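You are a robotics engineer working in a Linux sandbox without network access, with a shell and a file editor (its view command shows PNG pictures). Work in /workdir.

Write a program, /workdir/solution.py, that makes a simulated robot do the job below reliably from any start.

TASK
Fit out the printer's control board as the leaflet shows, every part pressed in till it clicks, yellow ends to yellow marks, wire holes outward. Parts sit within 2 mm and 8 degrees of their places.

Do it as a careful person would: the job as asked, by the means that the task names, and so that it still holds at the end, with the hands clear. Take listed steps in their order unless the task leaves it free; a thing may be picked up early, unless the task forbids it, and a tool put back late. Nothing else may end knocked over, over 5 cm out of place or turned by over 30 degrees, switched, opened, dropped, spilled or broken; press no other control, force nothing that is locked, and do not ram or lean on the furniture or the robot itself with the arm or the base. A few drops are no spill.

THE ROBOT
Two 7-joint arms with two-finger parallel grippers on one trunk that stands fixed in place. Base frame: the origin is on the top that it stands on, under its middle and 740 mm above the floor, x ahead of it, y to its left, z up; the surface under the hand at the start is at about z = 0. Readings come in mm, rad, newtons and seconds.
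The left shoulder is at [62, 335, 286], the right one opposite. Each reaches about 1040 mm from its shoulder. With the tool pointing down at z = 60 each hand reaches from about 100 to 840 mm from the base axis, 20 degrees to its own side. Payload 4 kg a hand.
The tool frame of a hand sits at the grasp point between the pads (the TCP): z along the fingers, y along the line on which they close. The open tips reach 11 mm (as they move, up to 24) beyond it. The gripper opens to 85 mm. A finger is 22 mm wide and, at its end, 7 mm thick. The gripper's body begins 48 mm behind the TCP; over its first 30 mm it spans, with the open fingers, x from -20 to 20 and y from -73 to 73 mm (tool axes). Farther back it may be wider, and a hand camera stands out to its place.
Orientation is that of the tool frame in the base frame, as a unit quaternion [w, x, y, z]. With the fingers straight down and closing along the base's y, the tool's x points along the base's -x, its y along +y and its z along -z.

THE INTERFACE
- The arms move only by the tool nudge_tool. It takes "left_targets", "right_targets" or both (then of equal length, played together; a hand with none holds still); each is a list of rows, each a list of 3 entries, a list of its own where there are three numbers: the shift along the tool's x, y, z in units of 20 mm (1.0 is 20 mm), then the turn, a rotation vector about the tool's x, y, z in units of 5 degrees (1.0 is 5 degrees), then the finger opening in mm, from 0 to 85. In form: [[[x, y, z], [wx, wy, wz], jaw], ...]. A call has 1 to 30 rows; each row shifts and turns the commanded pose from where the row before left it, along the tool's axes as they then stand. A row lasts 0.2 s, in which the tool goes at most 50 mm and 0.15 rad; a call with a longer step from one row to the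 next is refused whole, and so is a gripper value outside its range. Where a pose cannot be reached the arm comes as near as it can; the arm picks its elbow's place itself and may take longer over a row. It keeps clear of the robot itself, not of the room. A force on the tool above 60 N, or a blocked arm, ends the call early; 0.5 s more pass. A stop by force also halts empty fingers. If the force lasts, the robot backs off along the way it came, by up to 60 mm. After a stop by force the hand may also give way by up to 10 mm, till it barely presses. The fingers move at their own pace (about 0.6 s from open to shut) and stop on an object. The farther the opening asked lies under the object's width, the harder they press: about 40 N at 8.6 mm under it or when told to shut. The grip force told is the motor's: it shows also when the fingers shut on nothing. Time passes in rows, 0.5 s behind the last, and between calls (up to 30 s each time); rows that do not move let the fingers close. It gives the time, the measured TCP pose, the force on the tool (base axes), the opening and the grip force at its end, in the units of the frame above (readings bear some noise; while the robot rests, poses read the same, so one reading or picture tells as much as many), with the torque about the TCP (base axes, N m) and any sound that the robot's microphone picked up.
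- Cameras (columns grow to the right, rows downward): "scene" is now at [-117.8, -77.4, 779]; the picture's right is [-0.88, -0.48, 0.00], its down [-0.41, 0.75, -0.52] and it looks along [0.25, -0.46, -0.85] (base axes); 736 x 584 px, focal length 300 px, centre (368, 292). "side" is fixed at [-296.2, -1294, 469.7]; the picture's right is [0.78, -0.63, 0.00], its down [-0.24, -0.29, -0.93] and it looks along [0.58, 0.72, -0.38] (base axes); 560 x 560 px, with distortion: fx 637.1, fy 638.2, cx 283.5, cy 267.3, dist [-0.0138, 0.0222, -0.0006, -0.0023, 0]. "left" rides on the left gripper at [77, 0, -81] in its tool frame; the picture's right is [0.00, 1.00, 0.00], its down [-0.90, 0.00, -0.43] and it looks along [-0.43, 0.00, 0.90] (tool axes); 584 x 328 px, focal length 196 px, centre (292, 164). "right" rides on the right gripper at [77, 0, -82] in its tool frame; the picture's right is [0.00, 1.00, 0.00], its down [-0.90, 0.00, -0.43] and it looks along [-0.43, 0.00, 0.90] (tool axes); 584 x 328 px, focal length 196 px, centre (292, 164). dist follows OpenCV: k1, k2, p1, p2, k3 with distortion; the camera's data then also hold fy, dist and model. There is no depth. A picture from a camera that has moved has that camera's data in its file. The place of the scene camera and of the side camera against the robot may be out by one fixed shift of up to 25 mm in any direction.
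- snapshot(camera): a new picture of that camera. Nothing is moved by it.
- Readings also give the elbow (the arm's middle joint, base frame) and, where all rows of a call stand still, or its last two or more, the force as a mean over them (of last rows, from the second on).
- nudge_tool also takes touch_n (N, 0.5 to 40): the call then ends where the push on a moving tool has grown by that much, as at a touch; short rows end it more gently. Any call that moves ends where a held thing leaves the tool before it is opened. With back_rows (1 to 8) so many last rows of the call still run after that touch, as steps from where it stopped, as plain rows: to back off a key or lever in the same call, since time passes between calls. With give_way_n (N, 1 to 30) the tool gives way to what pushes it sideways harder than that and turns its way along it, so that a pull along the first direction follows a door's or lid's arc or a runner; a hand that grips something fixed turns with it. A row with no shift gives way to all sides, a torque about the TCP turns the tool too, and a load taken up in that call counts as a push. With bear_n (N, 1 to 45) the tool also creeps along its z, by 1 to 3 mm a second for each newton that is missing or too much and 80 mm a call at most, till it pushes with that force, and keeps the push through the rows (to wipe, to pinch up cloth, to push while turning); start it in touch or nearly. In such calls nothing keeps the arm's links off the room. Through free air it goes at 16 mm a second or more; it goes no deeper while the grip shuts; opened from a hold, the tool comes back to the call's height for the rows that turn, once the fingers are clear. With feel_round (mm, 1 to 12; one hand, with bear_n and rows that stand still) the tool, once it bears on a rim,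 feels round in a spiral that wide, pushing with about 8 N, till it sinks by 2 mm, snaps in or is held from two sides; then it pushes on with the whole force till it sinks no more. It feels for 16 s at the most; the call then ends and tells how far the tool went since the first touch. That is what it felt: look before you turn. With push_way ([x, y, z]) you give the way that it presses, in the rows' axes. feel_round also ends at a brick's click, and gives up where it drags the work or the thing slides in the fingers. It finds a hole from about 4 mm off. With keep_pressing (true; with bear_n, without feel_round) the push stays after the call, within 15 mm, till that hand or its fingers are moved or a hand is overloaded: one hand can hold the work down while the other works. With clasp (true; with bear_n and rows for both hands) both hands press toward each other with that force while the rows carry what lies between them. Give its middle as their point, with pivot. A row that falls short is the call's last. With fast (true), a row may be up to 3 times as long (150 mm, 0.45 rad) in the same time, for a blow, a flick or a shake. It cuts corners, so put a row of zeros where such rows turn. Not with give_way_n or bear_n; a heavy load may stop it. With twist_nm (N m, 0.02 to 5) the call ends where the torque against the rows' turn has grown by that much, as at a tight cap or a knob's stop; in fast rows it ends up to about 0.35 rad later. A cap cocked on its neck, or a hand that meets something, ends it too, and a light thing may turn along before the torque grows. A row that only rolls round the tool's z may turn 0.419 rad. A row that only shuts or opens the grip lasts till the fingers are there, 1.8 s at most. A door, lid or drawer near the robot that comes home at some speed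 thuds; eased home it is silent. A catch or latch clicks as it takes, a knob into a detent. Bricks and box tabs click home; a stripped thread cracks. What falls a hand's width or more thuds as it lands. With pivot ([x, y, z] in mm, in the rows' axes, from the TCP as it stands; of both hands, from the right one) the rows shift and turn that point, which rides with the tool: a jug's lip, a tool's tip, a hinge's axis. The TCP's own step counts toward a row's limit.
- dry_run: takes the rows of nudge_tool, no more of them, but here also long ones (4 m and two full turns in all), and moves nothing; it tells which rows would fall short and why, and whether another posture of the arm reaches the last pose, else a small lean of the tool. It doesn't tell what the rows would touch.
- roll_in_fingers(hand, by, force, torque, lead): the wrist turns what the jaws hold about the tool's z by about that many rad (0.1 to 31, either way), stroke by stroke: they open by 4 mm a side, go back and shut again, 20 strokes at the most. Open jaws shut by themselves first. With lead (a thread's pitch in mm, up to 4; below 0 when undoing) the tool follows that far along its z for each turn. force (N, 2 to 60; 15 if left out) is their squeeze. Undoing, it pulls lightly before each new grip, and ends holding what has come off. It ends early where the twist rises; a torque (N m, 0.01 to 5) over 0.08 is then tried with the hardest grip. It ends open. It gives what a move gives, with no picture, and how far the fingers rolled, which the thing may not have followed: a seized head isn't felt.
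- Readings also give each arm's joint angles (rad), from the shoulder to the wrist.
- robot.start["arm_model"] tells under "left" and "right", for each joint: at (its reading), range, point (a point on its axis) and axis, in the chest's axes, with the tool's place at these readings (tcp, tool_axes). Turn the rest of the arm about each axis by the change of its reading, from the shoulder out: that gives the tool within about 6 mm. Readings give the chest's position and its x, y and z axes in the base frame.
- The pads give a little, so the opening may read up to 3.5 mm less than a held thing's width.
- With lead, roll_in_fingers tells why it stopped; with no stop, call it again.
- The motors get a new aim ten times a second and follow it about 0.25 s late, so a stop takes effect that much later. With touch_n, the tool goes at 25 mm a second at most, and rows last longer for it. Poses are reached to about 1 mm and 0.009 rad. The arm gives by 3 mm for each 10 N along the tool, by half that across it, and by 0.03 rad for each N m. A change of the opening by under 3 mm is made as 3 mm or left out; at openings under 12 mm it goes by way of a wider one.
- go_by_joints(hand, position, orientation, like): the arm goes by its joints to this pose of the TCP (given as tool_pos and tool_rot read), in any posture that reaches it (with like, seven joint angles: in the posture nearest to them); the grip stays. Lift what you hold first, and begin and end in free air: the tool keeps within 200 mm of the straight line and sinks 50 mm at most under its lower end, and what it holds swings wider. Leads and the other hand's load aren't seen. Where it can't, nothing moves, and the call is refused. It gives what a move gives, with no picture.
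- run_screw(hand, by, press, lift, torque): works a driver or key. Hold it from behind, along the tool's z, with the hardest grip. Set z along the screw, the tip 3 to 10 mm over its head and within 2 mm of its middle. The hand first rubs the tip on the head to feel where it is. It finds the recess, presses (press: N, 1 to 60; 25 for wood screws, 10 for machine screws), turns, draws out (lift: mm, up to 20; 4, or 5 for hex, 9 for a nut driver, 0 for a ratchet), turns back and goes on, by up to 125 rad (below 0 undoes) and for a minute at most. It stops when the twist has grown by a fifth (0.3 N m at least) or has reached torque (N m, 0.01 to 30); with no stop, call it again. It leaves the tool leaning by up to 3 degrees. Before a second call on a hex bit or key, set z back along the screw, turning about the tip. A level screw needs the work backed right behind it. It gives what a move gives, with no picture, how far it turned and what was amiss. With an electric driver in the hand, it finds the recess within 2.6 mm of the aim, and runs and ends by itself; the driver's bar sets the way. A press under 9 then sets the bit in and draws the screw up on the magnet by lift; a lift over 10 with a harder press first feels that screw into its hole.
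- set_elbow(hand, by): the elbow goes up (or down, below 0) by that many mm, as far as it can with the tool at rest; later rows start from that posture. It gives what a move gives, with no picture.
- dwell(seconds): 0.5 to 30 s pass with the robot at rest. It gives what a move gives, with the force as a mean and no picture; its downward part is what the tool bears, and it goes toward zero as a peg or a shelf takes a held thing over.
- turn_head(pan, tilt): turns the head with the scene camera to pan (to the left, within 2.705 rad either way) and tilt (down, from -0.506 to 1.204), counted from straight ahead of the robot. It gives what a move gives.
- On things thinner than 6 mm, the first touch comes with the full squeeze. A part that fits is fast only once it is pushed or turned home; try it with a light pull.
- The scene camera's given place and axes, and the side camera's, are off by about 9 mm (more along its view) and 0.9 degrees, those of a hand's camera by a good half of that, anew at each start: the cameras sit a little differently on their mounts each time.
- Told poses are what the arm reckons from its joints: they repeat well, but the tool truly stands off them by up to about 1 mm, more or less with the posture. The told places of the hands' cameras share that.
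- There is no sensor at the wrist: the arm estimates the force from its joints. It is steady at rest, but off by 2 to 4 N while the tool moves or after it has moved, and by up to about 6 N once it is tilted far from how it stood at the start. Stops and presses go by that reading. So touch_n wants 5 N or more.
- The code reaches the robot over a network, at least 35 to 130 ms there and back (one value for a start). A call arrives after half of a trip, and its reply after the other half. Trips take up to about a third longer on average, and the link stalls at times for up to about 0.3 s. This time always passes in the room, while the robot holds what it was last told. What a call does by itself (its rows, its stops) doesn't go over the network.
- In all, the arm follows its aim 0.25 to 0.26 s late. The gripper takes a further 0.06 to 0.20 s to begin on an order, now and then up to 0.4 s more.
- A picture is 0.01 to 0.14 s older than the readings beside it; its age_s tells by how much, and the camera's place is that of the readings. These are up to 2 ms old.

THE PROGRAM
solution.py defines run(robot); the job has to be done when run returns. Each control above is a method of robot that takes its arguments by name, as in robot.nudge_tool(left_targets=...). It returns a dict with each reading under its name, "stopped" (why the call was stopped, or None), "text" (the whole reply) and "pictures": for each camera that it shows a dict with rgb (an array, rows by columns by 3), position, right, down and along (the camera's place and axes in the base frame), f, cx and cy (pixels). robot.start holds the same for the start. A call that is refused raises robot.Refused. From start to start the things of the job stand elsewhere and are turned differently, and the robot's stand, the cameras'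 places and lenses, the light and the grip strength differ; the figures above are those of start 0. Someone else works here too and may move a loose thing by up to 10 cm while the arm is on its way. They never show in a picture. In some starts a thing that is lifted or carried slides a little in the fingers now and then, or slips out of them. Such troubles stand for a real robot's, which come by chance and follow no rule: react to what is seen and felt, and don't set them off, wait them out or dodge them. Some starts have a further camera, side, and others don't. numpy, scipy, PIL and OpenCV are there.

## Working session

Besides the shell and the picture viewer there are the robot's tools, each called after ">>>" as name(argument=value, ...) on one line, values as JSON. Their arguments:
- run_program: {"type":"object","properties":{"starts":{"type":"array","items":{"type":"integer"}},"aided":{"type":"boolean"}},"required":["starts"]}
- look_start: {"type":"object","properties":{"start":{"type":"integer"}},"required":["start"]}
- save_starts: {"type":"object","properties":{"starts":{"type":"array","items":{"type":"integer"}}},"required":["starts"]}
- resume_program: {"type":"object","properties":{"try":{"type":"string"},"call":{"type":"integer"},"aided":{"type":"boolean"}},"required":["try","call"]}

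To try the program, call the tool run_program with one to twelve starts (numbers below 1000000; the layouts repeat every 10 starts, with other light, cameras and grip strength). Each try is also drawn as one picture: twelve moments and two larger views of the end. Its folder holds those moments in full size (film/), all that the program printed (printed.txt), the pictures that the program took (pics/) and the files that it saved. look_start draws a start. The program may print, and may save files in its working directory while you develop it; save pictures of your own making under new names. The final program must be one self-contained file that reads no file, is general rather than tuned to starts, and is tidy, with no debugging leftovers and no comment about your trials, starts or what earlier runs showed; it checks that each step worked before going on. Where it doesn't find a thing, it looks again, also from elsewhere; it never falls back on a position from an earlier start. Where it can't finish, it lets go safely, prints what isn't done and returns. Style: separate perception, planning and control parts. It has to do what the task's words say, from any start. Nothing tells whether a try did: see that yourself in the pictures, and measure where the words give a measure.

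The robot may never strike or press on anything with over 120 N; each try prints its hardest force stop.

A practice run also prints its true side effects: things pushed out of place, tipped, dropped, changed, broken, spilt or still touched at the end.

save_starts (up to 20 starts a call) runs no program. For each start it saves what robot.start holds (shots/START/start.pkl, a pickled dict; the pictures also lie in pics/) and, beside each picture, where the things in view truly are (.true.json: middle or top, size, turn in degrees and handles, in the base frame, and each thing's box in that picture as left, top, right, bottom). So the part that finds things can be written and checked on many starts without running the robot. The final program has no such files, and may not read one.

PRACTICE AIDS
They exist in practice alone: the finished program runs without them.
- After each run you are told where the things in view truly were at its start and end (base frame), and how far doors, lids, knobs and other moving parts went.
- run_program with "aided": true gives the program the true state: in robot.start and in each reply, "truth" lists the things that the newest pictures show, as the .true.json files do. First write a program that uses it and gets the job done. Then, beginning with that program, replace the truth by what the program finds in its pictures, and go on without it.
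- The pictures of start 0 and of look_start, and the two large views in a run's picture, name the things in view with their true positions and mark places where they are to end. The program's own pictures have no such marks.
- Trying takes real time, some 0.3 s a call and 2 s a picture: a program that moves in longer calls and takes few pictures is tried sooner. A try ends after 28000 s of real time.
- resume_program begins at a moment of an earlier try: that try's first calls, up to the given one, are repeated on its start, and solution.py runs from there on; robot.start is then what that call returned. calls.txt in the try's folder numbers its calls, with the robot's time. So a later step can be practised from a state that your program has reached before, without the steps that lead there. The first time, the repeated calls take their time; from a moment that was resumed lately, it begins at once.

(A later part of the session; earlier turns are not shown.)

```bash
cd /workdir; cat src/e_scene.py src/c_fit.py
```

```text
# ======================================================================================
# Perception: the bench top, the furniture, the holders and the board
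# ======================================================================================

STEP = 4.0
XS, YS = np.arange(-100, 640, STEP), np.arange(-1100, 1100, STEP)
GRID = np.dstack([*np.meshgrid(XS, YS), np.zeros((len(YS), len(XS)))])
BOARD_HEIGHT, CABINET_TOP, FURNITURE_TOP, WORK_SPAN = 25.6, 190.0, 280.0, 540.0


def from_above(view, mask, z=0.0):
    """A mask laid onto the level plane at height z; zero where the picture doesn't show that plane."""
    points = GRID + z * EZ
    pixels = view.project(points).astype(np.float32)
    pixels[apply(inverse(view.camera), points)[..., 2] < 20] = -9
    return cv2.remap((mask * view.free).astype(np.float32), pixels, None, cv2.INTER_LINEAR)


def votes(views, test, z):
    """For each cell of the plane, the share of the views of it in which its colour passes the test."""
    passed = sum(from_above(view, test(view.rgb), z) for view in views)
    return passed / (sum(from_above(view, 1, z) for view in views) + 0.1)


def cover(view, outlines, margin=0):
    """Mask of what convex things, given by their corners, cover in the picture."""
    mask = np.zeros(view.rgb.shape[:2], np.uint8)
    for corners in outlines:
        if apply(inverse(view.camera), corners)[:, 2].max() > 5:
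            cv2.fillConvexPoly(mask, cv2.convexHull(np.rint(view.project(corners).clip(-3e4, 3e4)).astype(np.int32)), 1)
    return grown(mask, margin)


def grown(mask, margin):
    return cv2.dilate(mask.astype(np.uint8), np.ones((2 * margin + 1,) * 2, np.uint8)) > 0


def opened(mask, size):
    return ndimage.binary_opening(mask, np.ones((size, size), bool))


def colourfulness(rgb):
    return np.ptp(rgb, axis=-1) / (rgb.mean(-1) + 0.25)


def is_pink(rgb):
    r, g, b = np.moveaxis(rgb, -1, 0)
    return (r > 1.3 * g) & (r < 2.3 * g) & (b > 1.03 * g) & (r > 1.12 * b)


def is_orange(rgb):
    r, g, b = np.moveaxis(rgb, -1, 0)
    return (r > 1.35 * g) & (g > 1.3 * b)


def is_white(rgb):
    return (rgb.min(-1) > 1.3) & (rgb[..., 2] < 1.1 * rgb[..., 0])


def bare_top(view):
    """Mask of the bare bench top: the even grey that runs on from the open zone before the robot."""
    soft = smooth(view.rgb, 1.0)
    level = np.log(soft + 0.1)
    slope = np.hypot(cv2.Sobel(level, cv2.CV_32F, 1, 0), cv2.Sobel(level, cv2.CV_32F, 0, 1)).max(-1) / 8
    grey = (colourfulness(soft) < 0.18) & (view.free > 0)
    if not grey.any():
        return grey
    even = grey & (slope < max(0.018, 2.6 * np.median(slope[grey])))
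    count, labels = cv2.connectedComponents(opened(even, 3).astype(np.uint8), connectivity=4)
    keep = np.bincount(labels[in_open_zone(view)], minlength=count) > 300
    keep[0] = False
    return grown(keep[labels], 1) & grey


def board_outline(views, yaws):
    """Where the circuit board's green lies best in the views, as a pose that may be off by half a turn."""
    green, white = votes(views, is_board_green, BOARD_HEIGHT), votes(views, is_white, BOARD_HEIGHT)
    around = np.dstack([*np.meshgrid(*[np.arange(-38, 39) * STEP] * 2), np.zeros((77, 77))])
    best = (-np.inf, None)
    for yaw in yaws:
        beyond = (np.abs(apply(turn(EZ, -yaw), around)) - BOARD.high[0])[..., :2].max(-1)
        inside, ring = ((m / m.sum()).astype(np.float32) for m in (beyond < 0, (beyond > 0) & (beyond < 24)))
        score = cv2.filter2D(green, -1, inside - ring) - cv2.filter2D(white, -1, ring)
        cell = np.unravel_index(score.argmax(), score.shape)
        best = max(best, (score[cell], shift(GRID[cell] + BOARD_HEIGHT * EZ) @ turn(EZ, yaw)), key=lambda b: b[0])
    return best[1] if best[0] > 0.25 else None


def find_board(views):
    """The board's pose from far views of the whole bench, or None."""
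    outline = board_outline(views, range(0, 180, 4))
    if outline is None:
        return None
    view = max(views, key=lambda v: (v.shows(apply(outline, BOARD.outline)).sum(), -np.linalg.norm((v.camera - outline)[:3, 3])))
    outline = board_outline([view], [np.degrees(untwist(outline)[5])]) if len(views) > 1 else outline
    fits = [fit_pose(BOARD, at, [view], [2, 1, 0.5], held_near(at, 8, (1, 1, 4)), true_colours=True)
            for at in (outline, outline @ turn(EZ, 180))]
    return min(fits, key=lambda fit: fit[2][0].mean_cost())[0]


def board_in_view(shape, view, board):
    """The best fit of the board to one view whose camera is not well known, and the weight that it deserves."""
    outline = board_outline([view], [np.degrees(untwist(board)[5])])
    starts = [at for at in (board, outline) if at is not None and apart(at, board)[0] < 45]
    rough = [fit_pose(shape, at, [view], [3, 1.5], held_near(at, 15, (1, 1, 2)), true_colours=True) for at in starts]
    at = min(rough, key=lambda fit: fit[2][0].mean_cost())[0]
    at, info, _ = fit_pose(shape, at, [view], [0.7, 0], held_near(at, 15, (1, 1, 2)))
    return at, np.linalg.cholesky(info / 2 + info.T / 2 + 1e-6 * np.eye(6)).T / 1.5


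def calibrate(shape, views, board, board_doubt):
    """From views of the board by one hand: its camera's mount, the board's pose and the camera's blur."""
    seen = [(view, *board_in_view(shape, view, board)) for view in views]
    level = shift(*board[:2, 3], BOARD_HEIGHT) @ turn(EZ, np.degrees(untwist(board)[5]))
    doubts = np.r_[8, 8, 8, 0.01, 0.01, 0.01, board_doubt, board_doubt, 0.15, 0.002, 0.002, board_doubt / 150]

    def misfit(x):
        mount, at = CAMERA_MOUNT @ twist(x[:6]), level @ twist(x[6:])
        return np.concatenate([x / doubts] + [weight @ untwist(inverse(view.tool @ mount @ inverse(view.camera) @ fit) @ at)
                                              for view, fit, weight in seen])
    x = least_squares(misfit, np.zeros(12), x_scale=doubts, loss='cauchy', f_scale=4).x

    def blur_cost(blur):
        return sum(Comparison(replace(view, blur=blur), view.window(apply(at, shape.outline), 4), [(shape, at)]).cost()
                   for view, at, _ in seen[:2])
    return CAMERA_MOUNT @ twist(x[:6]), level @ twist(x[6:]), min((0.45, 0.6, 0.8, 1.0, 1.25, 1.6), key=blur_cost)


def find_holders(views):
    """Poses of the pink parts holders."""
    pink = opened(votes(views, is_pink, HOLDER.high[0, 2]) > 0.55, 3)
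    count, labels, stats, _ = cv2.connectedComponentsWithStats(grown(pink, 1).astype(np.uint8))
    holders = []
    for label in range(1, count):
        if stats[label, cv2.CC_STAT_AREA] * STEP ** 2 > 8000:
            (x, y), (w, h), angle = cv2.minAreaRect(GRID[(labels == label) & pink][:, :2].astype(np.float32))
            at = shift(x, y, 0) @ turn(EZ, angle + 90 * (w > h))
            near = [view for view in views if view.shows(apply(at, HOLDER.outline)).sum() >= 3]
            holders.append(fit_pose(HOLDER, at, near, [3, 1.5, 0.7], held_near(at, (8, 8, 0.3), (0.1, 0.1, 5)))[0])
    return holders


class TopMap:
    """Which cells of the bench top have been seen bare, and where furniture stands on the rest."""

    def __init__(self):
        self.bare, self.green, self.orange = np.zeros((3, *GRID.shape[:2]), bool)

    def add(self, view, bare):
        self.bare |= from_above(view, bare) > 0.9
        self.green |= from_above(view, is_board_green(view.rgb)) > 0.5
        self.orange |= from_above(view, is_orange(view.rgb)) > 0.5

    def spots(self, middle):
        """Points near the middle with bare top all round them."""
        near = (GRID[..., 0] > 40) & (GRID[..., 0] < 460) & (np.abs(GRID[..., 1] - middle) < 420)
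        return GRID[::6, ::6][(~grown(~self.bare, 6) & near)[::6, ::6]][:, :2]

    def unexplained(self, middle, known):
        """Points of the work area that have not been seen bare and where nothing is known to be."""
        cells = ~self.bare & (GRID[..., 0] > OPEN_ZONE[0] - 20) & (GRID[..., 0] < 500) & (np.abs(GRID[..., 1] - middle) < WORK_SPAN)
        cells[cells] = known.clearance(np.c_[GRID[cells], np.zeros(cells.sum())] + (0, 0, 6, 0)) > 5
        return GRID[opened(cells, 3)]

    def furniture(self, low_things):
        """Solids for all that is not bare or known to be low: a slope for the leaflet, upright blocks for the rest."""
        unknown = ~self.bare & (GRID[..., 0] > OPEN_ZONE[1] - 40)
        unknown[unknown] = low_things.clearance(np.c_[GRID[unknown], np.zeros(unknown.sum())] + (0, 0, 4, 0)) > 6
        upright, solids = np.ones(len(YS), bool), Solids()
        leaflet = self._leaflet(self._front(unknown))
        if leaflet:
            at, half = leaflet
            upright = np.abs(YS - at[1, 3]) > half + 8
            solids += Solids.block((0, -half, 0), (160, half, 320), at @ turn(EY, 30))
            solids += Solids.block((150, -half - 20, 0), (320, half + 20, FURNITURE_TOP), at)
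        front, start = ndimage.grey_opening(self._front(unknown & ~grown(opened(self.orange, 2), 3)), 21), 0
        for row in range(1, len(YS) + 1):
            if row == len(YS) or upright[row] != upright[start] or np.ptp(front[start:row + 1]) > 2 * STEP:
                if upright[start]:
                    solids += stepped_block(front[start:row].min() - 6, YS[start] - STEP, YS[row - 1] + STEP)
                start = row
        return solids

    @staticmethod
    def _front(unknown):
        """For each row of cells, how far ahead the first wide thing begins."""
        return XS[opened(unknown | (XS >= XS[-15]), 15).argmax(1)]

    def _leaflet(self, front):
        """The pose and half the length of the straight foot line under the leaflet's green pictures, or None."""
        behind = GRID[..., 0] - front[:, None]
        pictures = ndimage.uniform_filter1d((self.green & (behind > 0) & (behind < 160)).any(1) * 1.0, 101)
        if pictures.max() < 0.35:
            return None
        middle = np.median(YS[pictures > 0.9 * pictures.max()])
        near, best = np.abs(YS - middle) < 170, (0, None)
        for slope, x in itertools.product(np.arange(-0.3, 0.3, 0.01), np.arange(front[near].min(), front[near].min() + 60, 2)):
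            off = front - x - slope * (YS - middle)
            best = max(best, ((np.abs(off[near]) < 4).sum() - (off[near] < -8).sum(), (slope, x, off)), key=lambda b: b[0])
        if best[0] < 0.3 * near.sum():
            return None
        slope, x, off = best[1]
        labels, _ = ndimage.label(ndimage.binary_closing(np.abs(off) < 10, np.ones(9, bool)))
        first, last = YS[(labels == np.bincount(labels[near], labels[near] > 0).argmax()) & (np.abs(YS - middle) < 310)][[0, -1]]
        y = (first + last) / 2
        return shift(x + slope * (y - middle), y, 0) @ turn(EZ, -np.degrees(np.arctan(slope))), (last - first) / 2 + 12


def stepped_block(front, y0, y1):
    """Room for a drawer cabinet from `front` on, and for something taller that leans back."""
    return Solids.block((front, y0, 0), (900, y1, CABINET_TOP)) + Solids.block((front + 110, y0, 0), (900, y1, FURNITURE_TOP))


# ======================================================================================
# Perception: drawing shapes and fitting them to pictures
# ======================================================================================

@dataclass
class View:
    """A picture, its camera's pose and what the hand was doing."""
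    rgb: np.ndarray
    camera: np.ndarray
    f: float
    centre: np.ndarray
    blur: float = 0.7
    tool: np.ndarray = None
    gap: float = 85.0
    hand: str = ''
    free: np.ndarray = None
    ground: np.ndarray = None
    dim: float = 1.0

    def project(self, points):
        p = apply(inverse(self.camera), points)
        return self.centre + self.f * p[..., :2] / np.maximum(p[..., 2:], 1.0)

    def shows(self, points):
        """Which of the points fall on free pixels of the picture."""
        u, v = np.rint(self.project(points)).astype(int).T
        h, w = self.free.shape
        inside = (u >= 0) & (u < w) & (v >= 0) & (v < h) & (apply(inverse(self.camera), points)[:, 2] > 20)
        return inside & (self.free[v.clip(0, h - 1), u.clip(0, w - 1)] > 0)

    def rays(self, pixels):
        p = (np.asarray(pixels, float) - self.centre) / self.f
        return np.concatenate([p, np.ones_like(p[..., :1])], -1) @ self.camera[:3, :3].T

    def on_plane(self, pixels, z):
        r = self.rays(pixels)
        return self.camera[:3, 3] + r * ((z - self.camera[2, 3]) / np.minimum(r[..., 2:], -1e-3))

    def window(self, points, margin):
        """The pixel box (left, top, right, bottom) around these points."""
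        uv = self.project(points)
        size = self.rgb.shape[1::-1]
        low = np.clip(np.floor(uv.min(0)) - margin, 0, size)
        high = np.clip(np.ceil(uv.max(0)) + margin, 0, size)
        return np.r_[low, high].astype(int)


def crop(image, window):
    return image[window[1]:window[3], window[0]:window[2]]


def smooth(image, sigma):
    return cv2.GaussianBlur(image, (0, 0), sigma, borderType=cv2.BORDER_REPLICATE).reshape(image.shape)


def is_board_green(rgb):
    return (rgb[..., 1] > 1.3 * rgb[..., 0]) & (rgb[..., 1] > 1.1 * rgb[..., 2])


def fill_in(image, weight, sigma):
    """Smooth estimate of the image from the pixels that carry weight."""
    stack = np.dstack([image * weight[..., None], weight]).astype(np.float32)
    small = cv2.resize(stack, None, fx=.25, fy=.25, interpolation=cv2.INTER_AREA)
    wide = cv2.resize(smooth(small, sigma), stack.shape[1::-1])
    stack = smooth(stack, sigma) + 0.01 * wide + 1e-6 * stack.mean((0, 1))
    return stack[..., :3] / np.maximum(stack[..., 3:], 1e-12)


def draw(view, window, bodies, fine=1):
    """Paints (shape, pose) bodies in order; gives face numbers per pixel and a table of the faces.

    A table row holds the body, the face's shade group, its material and its plane of inverse depth.
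    """
    ids = np.zeros(((window[3] - window[1]) * fine, (window[2] - window[0]) * fine), np.uint16)
    table = [(-1, 0, -1, 0, 0, 0)]
    origin = (view.centre - window[:2] + 0.5) * fine - 0.5
    for body, (shape, at) in enumerate(bodies):
        seen = inverse(view.camera) @ at
        eye = inverse(seen)[:3, 3]
        corners = apply(seen, shape.corners)
        uv = origin + view.f * fine * corners[..., :2] / np.maximum(corners[..., 2:], 1.0)
        shown = (corners[..., 2].min(1) > 5) & (uv.max(1) > 0).all(1) & (uv.min(1) < ids.shape[::-1]).all(1)
        uv = (uv * 16).astype(np.float32)
        height = np.stack([eye - shape.low, eye - shape.high], -1).reshape(-1, 6)
        facing = (height * (-1, 1, -1, 1, -1, 1) > 0.01) & shape.has_face
        for box in shape.back_to_front(eye):
            if not shown[box]:
                continue
            hull = None
            if shape.hulls[box] is not None:
                p = apply(seen, shape.hulls[box])
                hull = cv2.convexHull(((origin + view.f * fine * p[:, :2] / p[:, 2:]) * 16).astype(np.float32))
            for face in np.flatnonzero(facing[box]):
                polygon = uv[box, FACE_CORNERS[face]]
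                if hull is not None:
                    polygon = cv2.intersectConvexConvex(polygon, hull)[1]
                    if polygon is None:
                        continue
                cv2.fillConvexPoly(ids, np.rint(polygon).astype(np.int32), len(table), cv2.LINE_8, 4)
                table.append((body, 1 + 1000 * body + 6 * shape.group[box] + face, shape.material[box],
                              *(-seen[:3, face // 2] / height[box, face])))
    return ids, np.array(table)


class Comparison:
    """A drawing of bodies, coloured to match a window of a picture, and what is left over."""

    def __init__(self, view, window, bodies, soften=0.0, fine=3, true_colours=False):
        self.view, self.window, self.bodies = view, window, bodies
        self.sigma = float(np.hypot(view.blur, soften))
        image = np.ascontiguousarray(crop(view.rgb, window))
        self.image = smooth(image, soften) if soften else image
        ids, self.table = draw(view, window, bodies, fine)
        self.ids = ids[fine // 2::fine, fine // 2::fine]
        _, first, label = np.unique(self.table[:, 1], return_index=True, return_inverse=True)
        self.materials = self.table[first, 2].astype(int)
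        h, w, k = *image.shape[:2], len(first)
        cell = (np.arange(h * fine)[:, None] // fine * w + np.arange(w * fine) // fine) * k
        cover = np.bincount((cell + label[ids]).ravel(), minlength=h * w * k).astype(np.float32)
        self.cover = smooth(cover.reshape(h, w, k), self.sigma) / fine ** 2
        self.trust = np.clip(1 - 4 * self.cover[..., self.materials == MATERIAL['any']].sum(-1), 0, 1)
        if view.free is not None:
            self.trust = self.trust * crop(view.free, window)
        self._colour(true_colours)

    def _colour(self, true_colours):
        """Flat colours for the faces; smooth ones for the background and the circuit board."""
        self.drawn = np.zeros_like(self.image)
        flat = (self.materials >= 0) & (self.materials != MATERIAL['pcb'])
        for ground in (self.materials < 0, self.materials == MATERIAL['pcb']):
            if ground.any():
                share = self.cover[..., ground].sum(-1)
                pure = np.clip(share * 25 - 24, 0, 1) * self.trust
                if self.view.ground is not None:
                    pure = pure * (crop(self.view.ground, self.window) if ground[0] else is_board_green(self.image))
                self.drawn += share[..., None] * fill_in(self.image, pure + 1e-9, 2 + self.sigma)
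        a = self.cover.reshape(-1, len(flat))[:, flat]
        rows = np.flatnonzero(a.sum(1) > 0.02)
        rest = (self.image - self.drawn).reshape(-1, 3)[rows]
        usual = COLOURS[self.materials[flat]] * 0.8
        weight = self.trust.ravel()[rows]
        colours = usual
        for _ in range(2):
            aw = a[rows].T * weight
            colours = np.linalg.solve(aw @ a[rows] + 0.3 * np.eye(len(usual)), aw @ rest + 0.3 * usual)
            weight = self.trust.ravel()[rows] / (1 + ((rest - a[rows] @ colours) ** 2).sum(1) / 0.5 ** 2)
        if true_colours:
            colours = nearest_shade(colours, self.materials[flat], self.view.dim)
        self.colours = dict(zip(np.flatnonzero(flat), colours))
        self.drawn += (a @ colours.astype(np.float32)).reshape(self.image.shape)
        self.left = self.image - self.drawn
        self.error = (self.left ** 2).sum(-1)

    def cost(self, scale=0.3):
        return float((np.log1p(self.error / scale ** 2) * self.trust).sum())

    def mean_cost(self):
        return self.cost() / (self.trust.sum() + 1e-3)

    def rays(self):
        h, w = self.ids.shape
        return np.meshgrid((np.arange(w) + self.window[0] - self.view.centre[0]) / self.view.f,
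                           (np.arange(h) + self.window[1] - self.view.centre[1]) / self.view.f)

    def nearness(self, body):
        """The inverse depth of one body's pixels; zero elsewhere."""
        u, v = self.rays()
        plane = (self.table[:, 3:] * (self.table[:, :1] == body))[self.ids]
        return (plane[..., 0] * u + plane[..., 1] * v + plane[..., 2]).astype(np.float32)

    def normal_equations(self, body, scale=0.25):
        """For a small motion of one body, in its own frame."""
        (u, v), near = self.rays(), self.nearness(body)
        near = cv2.dilate(near, np.ones((2 * int(1.5 * self.sigma + 1) + 1,) * 2, np.uint8))
        du, dv = (cv2.Sobel(self.drawn, cv2.CV_32F, i, 1 - i, ksize=1) / 2 for i in (1, 0))
        use = (near > 0) & ((du ** 2 + dv ** 2).sum(-1) > (0.03 / self.sigma) ** 2) & (self.trust > 0)
        u, v, near, du, dv = u[use], v[use], near[use], du[use], dv[use]
        to_body = inverse(self.bodies[body][1]) @ self.view.camera
        points = apply(to_body, np.c_[u, v, np.ones_like(u)] / near[:, None])
        slope = np.stack([du, dv, -du * u[:, None] - dv * v[:, None]], -1)
        slope = -(self.view.f * near)[:, None, None] * slope @ to_body[:3, :3].T
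        jacobian = np.concatenate([slope, np.cross(points[:, None], slope)], -1).reshape(-1, 6)
        weight = np.repeat(self.trust[use] / (scale ** 2 + self.error[use]), 3) / max(1.0, self.sigma ** 2)
        weighted = jacobian.T * weight
        return weighted @ jacobian, weighted @ self.left[use].ravel()


def about_point(point):
    """Takes a small motion of a pose to the shift of one of its points and the turn."""
    carry = np.eye(6)
    carry[:3, 3:] = np.cross(point, np.eye(3))
    return carry


def least_doubt(shape, at, view):
    """The covariance that one view leaves of a pose however sharp it is: widest along the line of sight."""
    middle = shape.outline.mean(0)
    sight = apply(inverse(at), view.camera[:3, 3]) - middle
    doubt = np.diag([0.002 * np.linalg.norm(sight)] * 3 + [0.35 / shape.radius] * 3) ** 2
    doubt[:3, :3] += np.outer(sight, sight) * (0.25 / shape.radius) ** 2
    back = about_point(-middle)
    return back @ doubt @ back.T


def fit_pose(shape, start, views, softens, prior, scenery=(), windows=None, **options):
    """Refines a shape's pose in the views. prior(pose) gives an offset and its stiffness.

    Returns the pose, its information matrix (in the shape's frame) and the last comparisons.
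    """
    at = start
    for soften in softens:
        for _ in range(4):
            info, pull, seen = np.zeros((6, 6)), np.zeros(6), []
            for i, view in enumerate(views):
                window = windows[i] if windows else view.window(apply(at, shape.outline), int(7 + 3 * soften))
                if min(window[2:] - window[:2]) < 8:
                    continue
                bodies = [*scenery, (shape, at)]
                seen.append(Comparison(view, window, bodies, soften, 2 if soften > 1 else 3, **options))
                h, g = seen[-1].normal_equations(len(bodies) - 1)
                damping = np.linalg.inv(np.eye(6) + h @ least_doubt(shape, at, view))
                info, pull = info + damping @ h, pull + damping @ g
            offset, held = prior(at)
            step = np.linalg.solve(info + held + np.diag([1e-2] * 3 + [1.0] * 3), pull - held @ offset)
            size = np.linalg.norm(step[:3]) + shape.radius * np.linalg.norm(step[3:])
            at = at @ twist(step * min(1, (3 + 3 * soften) / (size + 1e-9)))
            if size < 0.06 + 0.3 * soften:
                break
    return at, info, seen


def held_near(anchor, mm, degrees, about=(0, 0, 0), axes=np.eye(3)):
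    """A prior that holds the point `about` of a pose near `anchor`, by so much along and about the axes."""
    spread = np.r_[np.broadcast_to(mm, 3), np.radians(np.broadcast_to(degrees, 3))]
    carry = about_point(about)

    def prior(at):
        to_axes = np.kron(np.eye(2), axes.T @ at[:3, :3]) @ carry
        offset = -untwist(inverse(at @ shift(about)) @ anchor @ shift(about))
        return np.linalg.solve(carry, offset), to_axes.T @ np.diag(spread ** -2.0) @ to_axes
    return prior
```

```bash
cd /workdir; cat src/e_things.py
```

```text
# ======================================================================================
# Perception: the parts
# ======================================================================================

HUE_LIMITS = (12, 36, 70, 175, 246, 325)
RED, ORANGE, YELLOW, GREEN, BLUE, PURPLE, WHITE = range(7)
USUAL_HUES = {
    STEPPER: [(0, 15, 8, 0, 62, 12, 3), (0, 6, 3, 0, 13, 75, 3)],
    EXTRUDER: [(1, 36, 56, 0, 0, 6, 1), (0, 12, 10, 0, 2, 73, 3)],
    FUSE_20: [(0, 3, 92, 0, 0, 0, 5)], FUSE_15: [(0, 0, 0, 0, 90, 0, 10)], FUSE_10: [(88, 2, 0, 0, 0, 0, 10)],
    RELAY: [(0, 1, 1, 0, 1, 0, 97)], RADIO: [(0, 5, 15, 0, 42, 1, 37), (0, 10, 10, 0, 70, 1, 9)],
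    NARROW: [(0, 0, 0, 97, 0, 0, 3)], WIDE: [(2, 96, 0, 0, 0, 0, 2)], BRIDGE: [(2, 97, 0, 0, 0, 0, 1)],
}
HUE_MATERIALS = {RED: 'red orange', ORANGE: 'orange gold yellow pins', YELLOW: 'yellow gold pins', GREEN: 'green',
                 BLUE: 'blue navy purple metal', PURPLE: 'purple', WHITE: 'white metal gold any'}
LONGEST_SMALL_PART = 75.0
GOOD_READING, FAIR_READING = 0.5, 0.3


@dataclass
class Blob:
    """A coloured patch in a view: its pixels, the box round it on the bench and its share of each hue."""
    view: View
    pixels: np.ndarray
    pose: np.ndarray
    size: np.ndarray
    hues: np.ndarray
    whole: bool

    @property
    def distance(self):
        """From the camera; a blob that is cut off counts as a far one."""
        return np.linalg.norm((self.view.camera - self.pose)[:3, 3]) + 500 * (not self.whole)

    def share_in(self, mask):
        return mask[self.pixels[:, 1], self.pixels[:, 0]].mean()

    def likeness(self, kind):
        """From 0 to 1."""
        if (kind is BRIDGE) != (self.size[1] > LONGEST_SMALL_PART) and (self.whole or kind is not BRIDGE):
            return 0.0
        return max(np.sqrt(self.hues * usual / 100).sum() for usual in USUAL_HUES[kind])


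def hue_classes(view, bare):
    """For each pixel its hue; -1 for grey and for the holders' pink."""
    soft = smooth(view.rgb, 0.6)
    angle = cv2.cvtColor(soft, cv2.COLOR_RGB2HSV)[..., 0]
    hue = np.digitize(angle, HUE_LIMITS) % 6
    hue[(angle > 312) & (angle < 354) & (soft[..., 0] < 2.5 * soft[..., 1])] = -1
    top = fill_in(soft, bare + np.float32(1e-4), 10).mean(-1)
    white = soft.min(-1) > 1.3 * np.maximum(top, 0.75)
    return np.where(colourfulness(soft) > 0.27, hue, np.where(white, WHITE, -1))


def foreign_hues(view, hue, shape, board):
    """Mask of the pixels whose hue nothing has that belongs to the board there."""
    ids, table = draw(view, np.r_[0, 0, view.rgb.shape[1::-1]], [(PLATE, board), (shape, board)])
    materials, margin = table[ids, 2], int(2 * view.f / np.linalg.norm((view.camera - board)[:3, 3]) + 1.5)
    foreign = np.zeros(hue.shape, bool)
    for own, names in HUE_MATERIALS.items():
        foreign |= (hue == own) & ~grown(np.isin(materials, [MATERIAL[name] for name in names.split()]), margin)
    return opened(foreign, 3)


def find_blobs(view, bare, holders, shape, board, strays):
    """Patches of the size of a part that lie amid the bare top and the holders; with `strays` also on the board."""
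    hue = hue_classes(view, bare)
    on_holder = cover(view, [apply(at, HOLDER.outline) for at in holders], 3)
    on_board = cover(view, apply(board, np.vstack([shape.corners, PLATE.corners[1:]])), 3)
    hue[on_holder & (hue == RED) & (view.rgb[..., 0] < np.maximum(2.5 * view.rgb[..., 1], 0.7))] = -1
    hue[grown(on_board, 3) & (hue == GREEN) & (view.rgb[..., 1] < 1.0)] = -1
    usable = (view.free > 0) & (~on_board | (strays and foreign_hues(view, hue, shape, board)))
    coloured = opened((hue >= 0) & usable, 2)
    fans = grown(opened(hue == ORANGE, 4), int(17 * view.f / view.camera[2, 3])) & (view.rgb.max(-1) < 0.5) & usable
    ground = bare | on_holder | on_board | cover(view, apply(board, PLATE.corners))
    cut = grown(np.pad(view.free[1:-1, 1:-1], 1) == 0, 1)
    count, labels, stats, _ = cv2.connectedComponentsWithStats(grown(coloured | fans, 1).astype(np.uint8))
    blobs = []
    for label in range(1, count):
        x, y, w, h, _ = stats[label]
        window = np.array([max(x - 12, 0), max(y - 12, 0), x + w + 12, y + h + 12])
        patch = crop(labels, window) == label
        pixels = np.argwhere(patch & crop(coloured, window))[:, ::-1] + window[:2]
        ring = grown(patch, 10) & ~grown(patch, 4) & (crop(view.free, window) > 0)
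        if len(pixels) < 12:
            continue
        z = 9 + (BOARD_HEIGHT + 3) * (on_board[pixels[:, 1], pixels[:, 0]].mean() > 0.6)
        (x, y), size, angle = cv2.minAreaRect(view.on_plane(pixels, z)[:, :2].astype(np.float32))
        hues = np.bincount(hue[pixels[:, 1], pixels[:, 0]], minlength=7) / len(pixels)
        longest, open_share = (260, 0.25) if hues[ORANGE] > 0.7 else (LONGEST_SMALL_PART, 0.45)
        if min(size) > 3.5 and 9 < max(size) < longest and crop(ground, window)[ring].sum() > open_share * ring.sum():
            blobs.append(Blob(view, pixels, shift(x, y, z) @ turn(EZ, angle + 90 * (size[0] > size[1])), np.sort(size), hues,
                              not cut[pixels[:, 1], pixels[:, 0]].any()))
    return blobs


def crossing(blobs):
    """Where the lines of sight to the blobs meet, kept near the bench top."""
    matrix, vector = np.diag([1e-4, 1e-4, 0.03]), np.diag([1e-4, 1e-4, 0.03]) @ blobs[0].pose[:3, 3]
    for blob in blobs:
        eye = blob.view.camera[:3, 3]
        way = unit(blob.pose[:3, 3] - eye)
        across = (np.eye(3) - np.outer(way, way)) * (1 if blob.whole else 0.05)
        matrix, vector = matrix + across, vector + across @ eye
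    return np.linalg.solve(matrix, vector)


class Patch:
    """A window of a view round a part, with how much better each material suits a pixel than what lies behind.

    The scenery is a list of (shape, pose); where it stands in front of the part, pixels are left out.
    The core is a list of convex outlines that the part is expected to fill.
    """

    def __init__(self, view, outline, scenery=(), core=()):
        view = with_ground(view, outline, core)
        self.view, self.window, self.scenery = view, view.window(outline, 5), scenery
        image, free = crop(view.rgb, self.window), crop(view.free, self.window)
        if scenery:
            behind = Comparison(view, self.window, scenery, true_colours=True)
            depth = apply(inverse(view.camera), outline.mean(0))[2]
            free[grown(behind.nearness(len(scenery) - 1) > 1 / (depth - 13), 1)] = 0
            ground = behind.drawn
        else:
            ground = fill_in(image, crop(view.ground, self.window) * free + np.float32(1e-6), 3)

        def misfit(expected):
            return np.log1p(((image - expected) ** 2).sum(-1) / 0.3 ** 2) * free
        self.empty = misfit(ground)
        gains = np.array([self.empty - misfit(nearest_shade(image, m, view.dim)) - 0.1 for m in MATERIAL.values()], np.float32)
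        gains[MATERIAL['any']] = gains[1:].max(0) / 2
        self.gains = np.pad(gains, ((0, 0), (1, 1), (1, 1)))

    def scores(self, shape, at, offsets):
        """How well the shape suits the window at a pose, moved by each of the offsets."""
        ids, table = draw(self.view, self.window, [(shape, at)])
        rows, columns = np.nonzero(ids)
        du, dv = np.rint(self.view.project(at[:3, 3] + offsets) - self.view.project(at[:3, 3])).astype(int).T[..., None]
        h, w = self.gains.shape[1:]
        return self.gains[table[ids[rows, columns], 2].astype(int), (rows + dv + 1).clip(0, h - 1), (columns + du + 1).clip(0, w - 1)].sum(1)


@dataclass
class Reading:
    """A part's kind and pose as read from views, the share of the picture's misfit that it explains, and its cost."""
    kind: Kind
    pose: np.ndarray
    explained: float
    cost: float


def with_ground(view, outline, core):
    """A copy of the view with a mask of the pixels that may show what lies behind a part."""
    soft, window, filled = smooth(view.rgb, 0.6), view.window(outline, 16), cover(view, core, 2)
    pink = (soft[..., 0] > soft[..., 2]) & (soft[..., 2] > soft[..., 1]) & (soft[..., 0] < 2.5 * soft[..., 1])
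    usual = np.median(np.r_[crop(soft, window)[crop((view.free > 0) & ~filled, window)].mean(-1), 1])
    odd = ((colourfulness(soft) > 0.27) & ~pink) | (soft.min(-1) > 1.35 * max(usual, 0.75))
    margin = int(3 * view.f / np.linalg.norm(view.camera[:3, 3] - outline.mean(0)) + view.blur)
    return replace(view, ground=np.float32(~grown(opened(odd, 2), margin) & ~filled), free=view.free.copy())


def box_round(shape, at, margin):
    return apply(at, shape.outline + margin * (2 * CORNER_BITS - 1))


def same_pose(kind, a, b, mm=5, degrees=25):
    gaps = [apart(a @ shift(kind.middle), b @ turn(EZ, half) @ shift(kind.middle)) for half in (0, 180)[:1 + kind.reversible]]
    return any(gap[0] < mm and gap[1] < degrees for gap in gaps)


def about_middle(kind, at, mm, degrees):
    return held_near(at, mm, degrees, kind.middle)


def read_part(kind, at, patches, softens, prior, shape=None):
    views, windows, scenery = [p.view for p in patches], [p.window for p in patches], patches[0].scenery
    at, _, seen = fit_pose(shape or kind.shape, at, views, softens, prior, scenery, windows, true_colours=True)
    cost = sum(c.cost() + (p.empty * (1 - c.trust)).sum() * 0.3 for c, p in zip(seen, patches))
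    own = [grown(c.nearness(len(scenery)) > 0, 1) * c.trust for c in seen]
    left = sum((np.log1p(c.error / 0.3 ** 2) * weight).sum() for c, weight in zip(seen, own))
    before = sum((p.empty * weight).sum() for p, weight in zip(patches, own))
    return Reading(kind, at, 1 - (left + 5) / (before + 5), cost)


def resting(kind, at, levels, degrees=9):
    """The pose laid flat on one of the levels, if it nearly rests there."""
    rest = max(kind.rests, key=lambda r: r[2, :3] @ at[2, :3])
    if rest[2, :3] @ at[2, :3] < np.cos(np.radians(degrees)):
        return None
    flat = pose(Rotation.align_vectors([EZ], [at[:3, :3] @ rest[2, :3]])[0].as_matrix() @ at[:3, :3])
    middle, flat = apply(at, kind.middle), kind.set_down(flat)
    height = middle[2] - apply(flat, kind.middle)[2]
    level = min(levels, key=lambda z: abs(z - height))
    return shift(middle[0], middle[1], level) @ flat if abs(level - height) < 3.5 else None


def small_guesses(blobs, kinds, leaning):
    """A box round the part that the blobs show, (kind, pose) that it may have there, and by how much those may be out."""
    centre, widest = crossing(blobs), max(blobs, key=lambda blob: (blob.whole, -blob.size[1]))
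    half = np.array([1, 1, 0.8]) * max(19, widest.size[1] / 2 + 4)
    guesses = []
    for kind in kinds:
        poses = [turn(EZ, yaw) @ rest for rest in kind.rests
                 for yaw in range(0, 180 if kind.reversible and abs(rest[2, 2]) > 0.9 else 360, 15)]
        if leaning:
            poses += [kind.set_down(pose(rot)) for rot in Rotation.random(700, random_state=1).as_matrix()]
        guesses += [(kind, shift(*centre[:2], leaning * max(0, centre[2] - apply(at, kind.middle)[2])) @ at) for at in poses]
    outline = apply(shift(centre) @ pose(widest.pose[:3, :3]), half * (2 * CORNER_BITS - 1))
    return outline, guesses, 4.5 + max(0, widest.size[1] - 30) / 2


def bridge_guesses(blobs):
    """The same for the bridge, of which the views may show only one end."""
    frame, half = max(blobs, key=lambda blob: blob.size[1]).pose @ shift(0, 0, 7), BRIDGE.shape.outline[-1, 1]
    points = apply(inverse(frame), np.vstack([blob.view.on_plane(blob.pixels, frame[2, 3]) for blob in blobs]))
    first, last = np.sort(np.percentile(points[:, 1], (0.5, 99.5)) + (half, -half))
    frame = frame @ shift(np.median(points[:, 0]), (first + last) / 2, 0)
    slack = (last - first) / 2
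    rests = [turn(EZ, -np.degrees(np.arctan2(-rest[0, 1], rest[1, 1]))) @ rest for rest in BRIDGE.rests if abs(rest[2, 1]) < 0.2]
    guesses = [(BRIDGE, frame @ shift(0, along, -frame[2, 3]) @ turn(EZ, yaw + half_turn) @ rest)
               for along in np.linspace(-slack, slack, int(slack / 8) + 2) for yaw in (-10, -5, 0, 5, 10)
               for rest in rests for half_turn in (0, 180)[:1 + (rest[2, 0] > 0.9)] if rest[2, 0] > -0.9]
    return apply(frame, (48, half + slack + 12, 22) * (2 * CORNER_BITS - 1)), guesses, 18


def look_alikes(kind, at, levels, leaning):
    """The other poses in which the part's body would fill about the same box."""
    centre, size = kind.body.outline.mean(0), np.ptp(kind.body.outline, axis=0)
    poses = [at]
    for rot in Rotation.create_group('O').as_matrix():
        other = at @ shift(centre) @ pose(rot) @ shift(-centre)
        other = other if leaning else resting(kind, other, levels, 16)
        if other is not None and np.abs(np.abs(rot) @ size - size).max() < 5 and not any(same_pose(kind, other, p, 9) for p in poses):
            poses.append(other)
    return poses[1:]


def recognise(blobs, kinds, levels, leaning, scenery):
    """Readings of the part that the blobs show from several sides, the best first."""
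    outline, guesses, reach = bridge_guesses(blobs) if kinds == [BRIDGE] else small_guesses(blobs, kinds, leaning)
    patches = [Patch(blob.view, outline, scenery) for blob in blobs]
    steps = np.linspace(-reach, reach, 7 if reach < 7 else 11)
    offsets = np.array([(x, y, 0) for x in steps for y in steps])
    rough = []
    for kind, at in guesses:
        scores = sum(patch.scores(kind.shape, at, offsets) for patch in patches[:3])
        rough.append((scores.max(), kind, shift(offsets[scores.argmax()]) @ at))
    readings, tried = [], []
    for _, kind, at in sorted(rough, key=lambda guess: -guess[0]):
        if not any(kind is other and same_pose(kind, at, start, 8, 24) for other, start in tried):
            tried.append((kind, at))
            readings.append(read_part(kind, at, patches, [1.8, 0.9], about_middle(kind, at, (6, 6, 4), 12)))
            if len(tried) == (4 if kind is BRIDGE else 7 + 5 * leaning):
                break
    best = min(readings, key=lambda reading: reading.cost)
    for at in look_alikes(best.kind, best.pose, levels, leaning):
        readings.append(read_part(best.kind, at, patches, [1.5, 0.9], about_middle(best.kind, at, 3, 6)))
    final = []
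    for reading in sorted(readings, key=lambda r: r.cost):
        if len(final) < 3 and not any(r.kind is reading.kind and same_pose(r.kind, r.pose, reading.pose) for r in final):
            final.append(polish(reading, patches, levels, leaning))
    return sorted(final, key=lambda reading: reading.cost)


def polish(reading, patches, levels, leaning):
    """The reading fitted finely: flat on a level if that suits the pictures about as well."""
    kind = reading.kind
    free = read_part(kind, reading.pose, patches, [0.5, 0], about_middle(kind, reading.pose, 4, 8))
    flat = resting(kind, free.pose, levels)
    if flat is not None:
        flat = read_part(kind, flat, patches, [0.5, 0], about_middle(kind, flat, (4, 4, 0.3), (0.2, 0.2, 8)))
        if not leaning or flat.cost < 1.12 * free.cost:
            return flat
    return replace(free, cost=free.cost * (1.03 if leaning else 1.2))


def hole_evidence(kind, at, view):
    """Up to 1 where a view shows a terminal block's wire holes, or its plain back, as the pose has them; down to -1 if not."""
    sight = unit(apply(inverse(at), view.camera[:3, 3]) - kind.middle)
    if abs(sight[0]) < 0.25:
        return 0.0
    at = fit_pose(kind.shape, at, [view], [1.2, 0.5], about_middle(kind, at, 1.5, 1.5))[0]
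    points = np.array([[(np.sign(sight[0]) * 6.8, box.y + dy, z) for box in kind.shape.boxes if box.material == 'hole'
                        for dy in (-0.7, 0, 0.7) for z in zs] for zs in ((4.3, 5.3, 6.3), (10.3, 11, 11.7))])
    points = apply(at, points)
    if not view.shows(points.reshape(-1, 3)).all():
        return 0.0
    holes, plain = cv2.remap(view.rgb.max(-1), view.project(points).astype(np.float32), None, cv2.INTER_LINEAR).mean(1)
    weight = np.clip((abs(sight[0]) - 0.2) / 0.4, 0, 1) * np.clip(plain / 0.3 - 0.5, 0, 1)
    return float(np.sign(sight[0]) * np.clip((holes / plain - 0.8) / 0.14, -1, 1) * weight)


def confirm(kind, at, view, scenery):
    """The reading of a part from one near view, close to where it was found before and at the same height."""
    patch = Patch(view, box_round(kind.shape, at, 3), scenery)
    reading = read_part(kind, at, [patch], [1.5, 0.6, 0], about_middle(kind, at, (1, 1, 0.7), (0.2, 0.2, 1.5)))
    return replace(reading, pose=shift(0, 0, at[2, 3] - reading.pose[2, 3]) @ reading.pose)


def without(view, outlines, margin):
    """The view with what these convex things cover left out."""
    return replace(view, free=view.free * ~cover(view, outlines, margin))


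def locate_board(shape, board, view, place):
    """The board's pose as one near view shows it, fitted round one place on it."""
    window = view.window(apply(board, place + (70, 70, 10) * (2 * CORNER_BITS - 1)), 0)
    prior = held_near(board, (1.5, 1.5, 0.8), (0.15, 0.15, 0.4), place)
    return fit_pose(shape, board, [view], [1.8, 0.6, 0], prior, windows=[window], true_colours=True)[0]


def trued_up(view, shape, board, place):
    """The view with its camera moved so that the board shows just where it is known to be."""
    return replace(view, camera=board @ inverse(locate_board(shape, board, view, place)) @ view.camera)


def read_in_hand(kind, handle, held, view):
    """The reading of a held part over plain ground, in the tool frame. It may have slid and turned between the pads."""
    at, axes = view.tool @ held, view.tool[:3, :3]
    pivot = apply(at, handle.middle)
    patch = Patch(replace(view, dim=0.4), box_round(kind.shape, at, 7), core=[apply(at, kind.hull)])

    def read(start, mm, degrees):
        prior = held_near(start, (mm, 0.4, mm), (0.7, degrees, 0.7), handle.middle, axes)
        return read_part(kind, start, [patch], [1.3, 0.6, 0], prior)
    slides = np.arange(-10, 10.1, 0.5)[:, None] * (axes @ (0.45, 0, 0.9))
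    starts = [at]
    for degrees in (-12, 0, 12):
        turned = shift(pivot) @ turn(axes[:, 1], degrees) @ shift(-pivot) @ at
        starts.append(shift(slides[patch.scores(kind.shape, turned, slides).argmax()]) @ turned)
    kept = read(at, 0.7, 1.5)
    slid = min((read(start, 2, 4) for start in starts), key=lambda reading: reading.cost * (1 + apart(at, reading.pose)[1] / 100))
    has_slid = slid.cost < 0.66 * kept.cost and slid.explained > 0.6 and not same_pose(kind, slid.pose, at, 1.2, 90)
    reading = slid if has_slid else kept
    return replace(reading, pose=inverse(view.tool) @ reading.pose)


def read_in_seat(kind, goal, views, scenery):
    """Readings of a part that should sit in its seat: as it should, and as it may stand instead."""
    patches = [Patch(view, box_round(kind.body, goal, 5), scenery) for view in views]

    def read(at, mm, degrees):
        return read_part(kind, at, patches, [1.5, 0.6, 0], about_middle(kind, at, mm, degrees), kind.body)
    others = [read(goal @ shift(0, 0, up), 2, 10) for up in (0, 4)]
    return read(goal, 0.3, 1), others + [read(goal @ turn(EZ, 180), 0.3, 1)] * (not kind.reversible)
```

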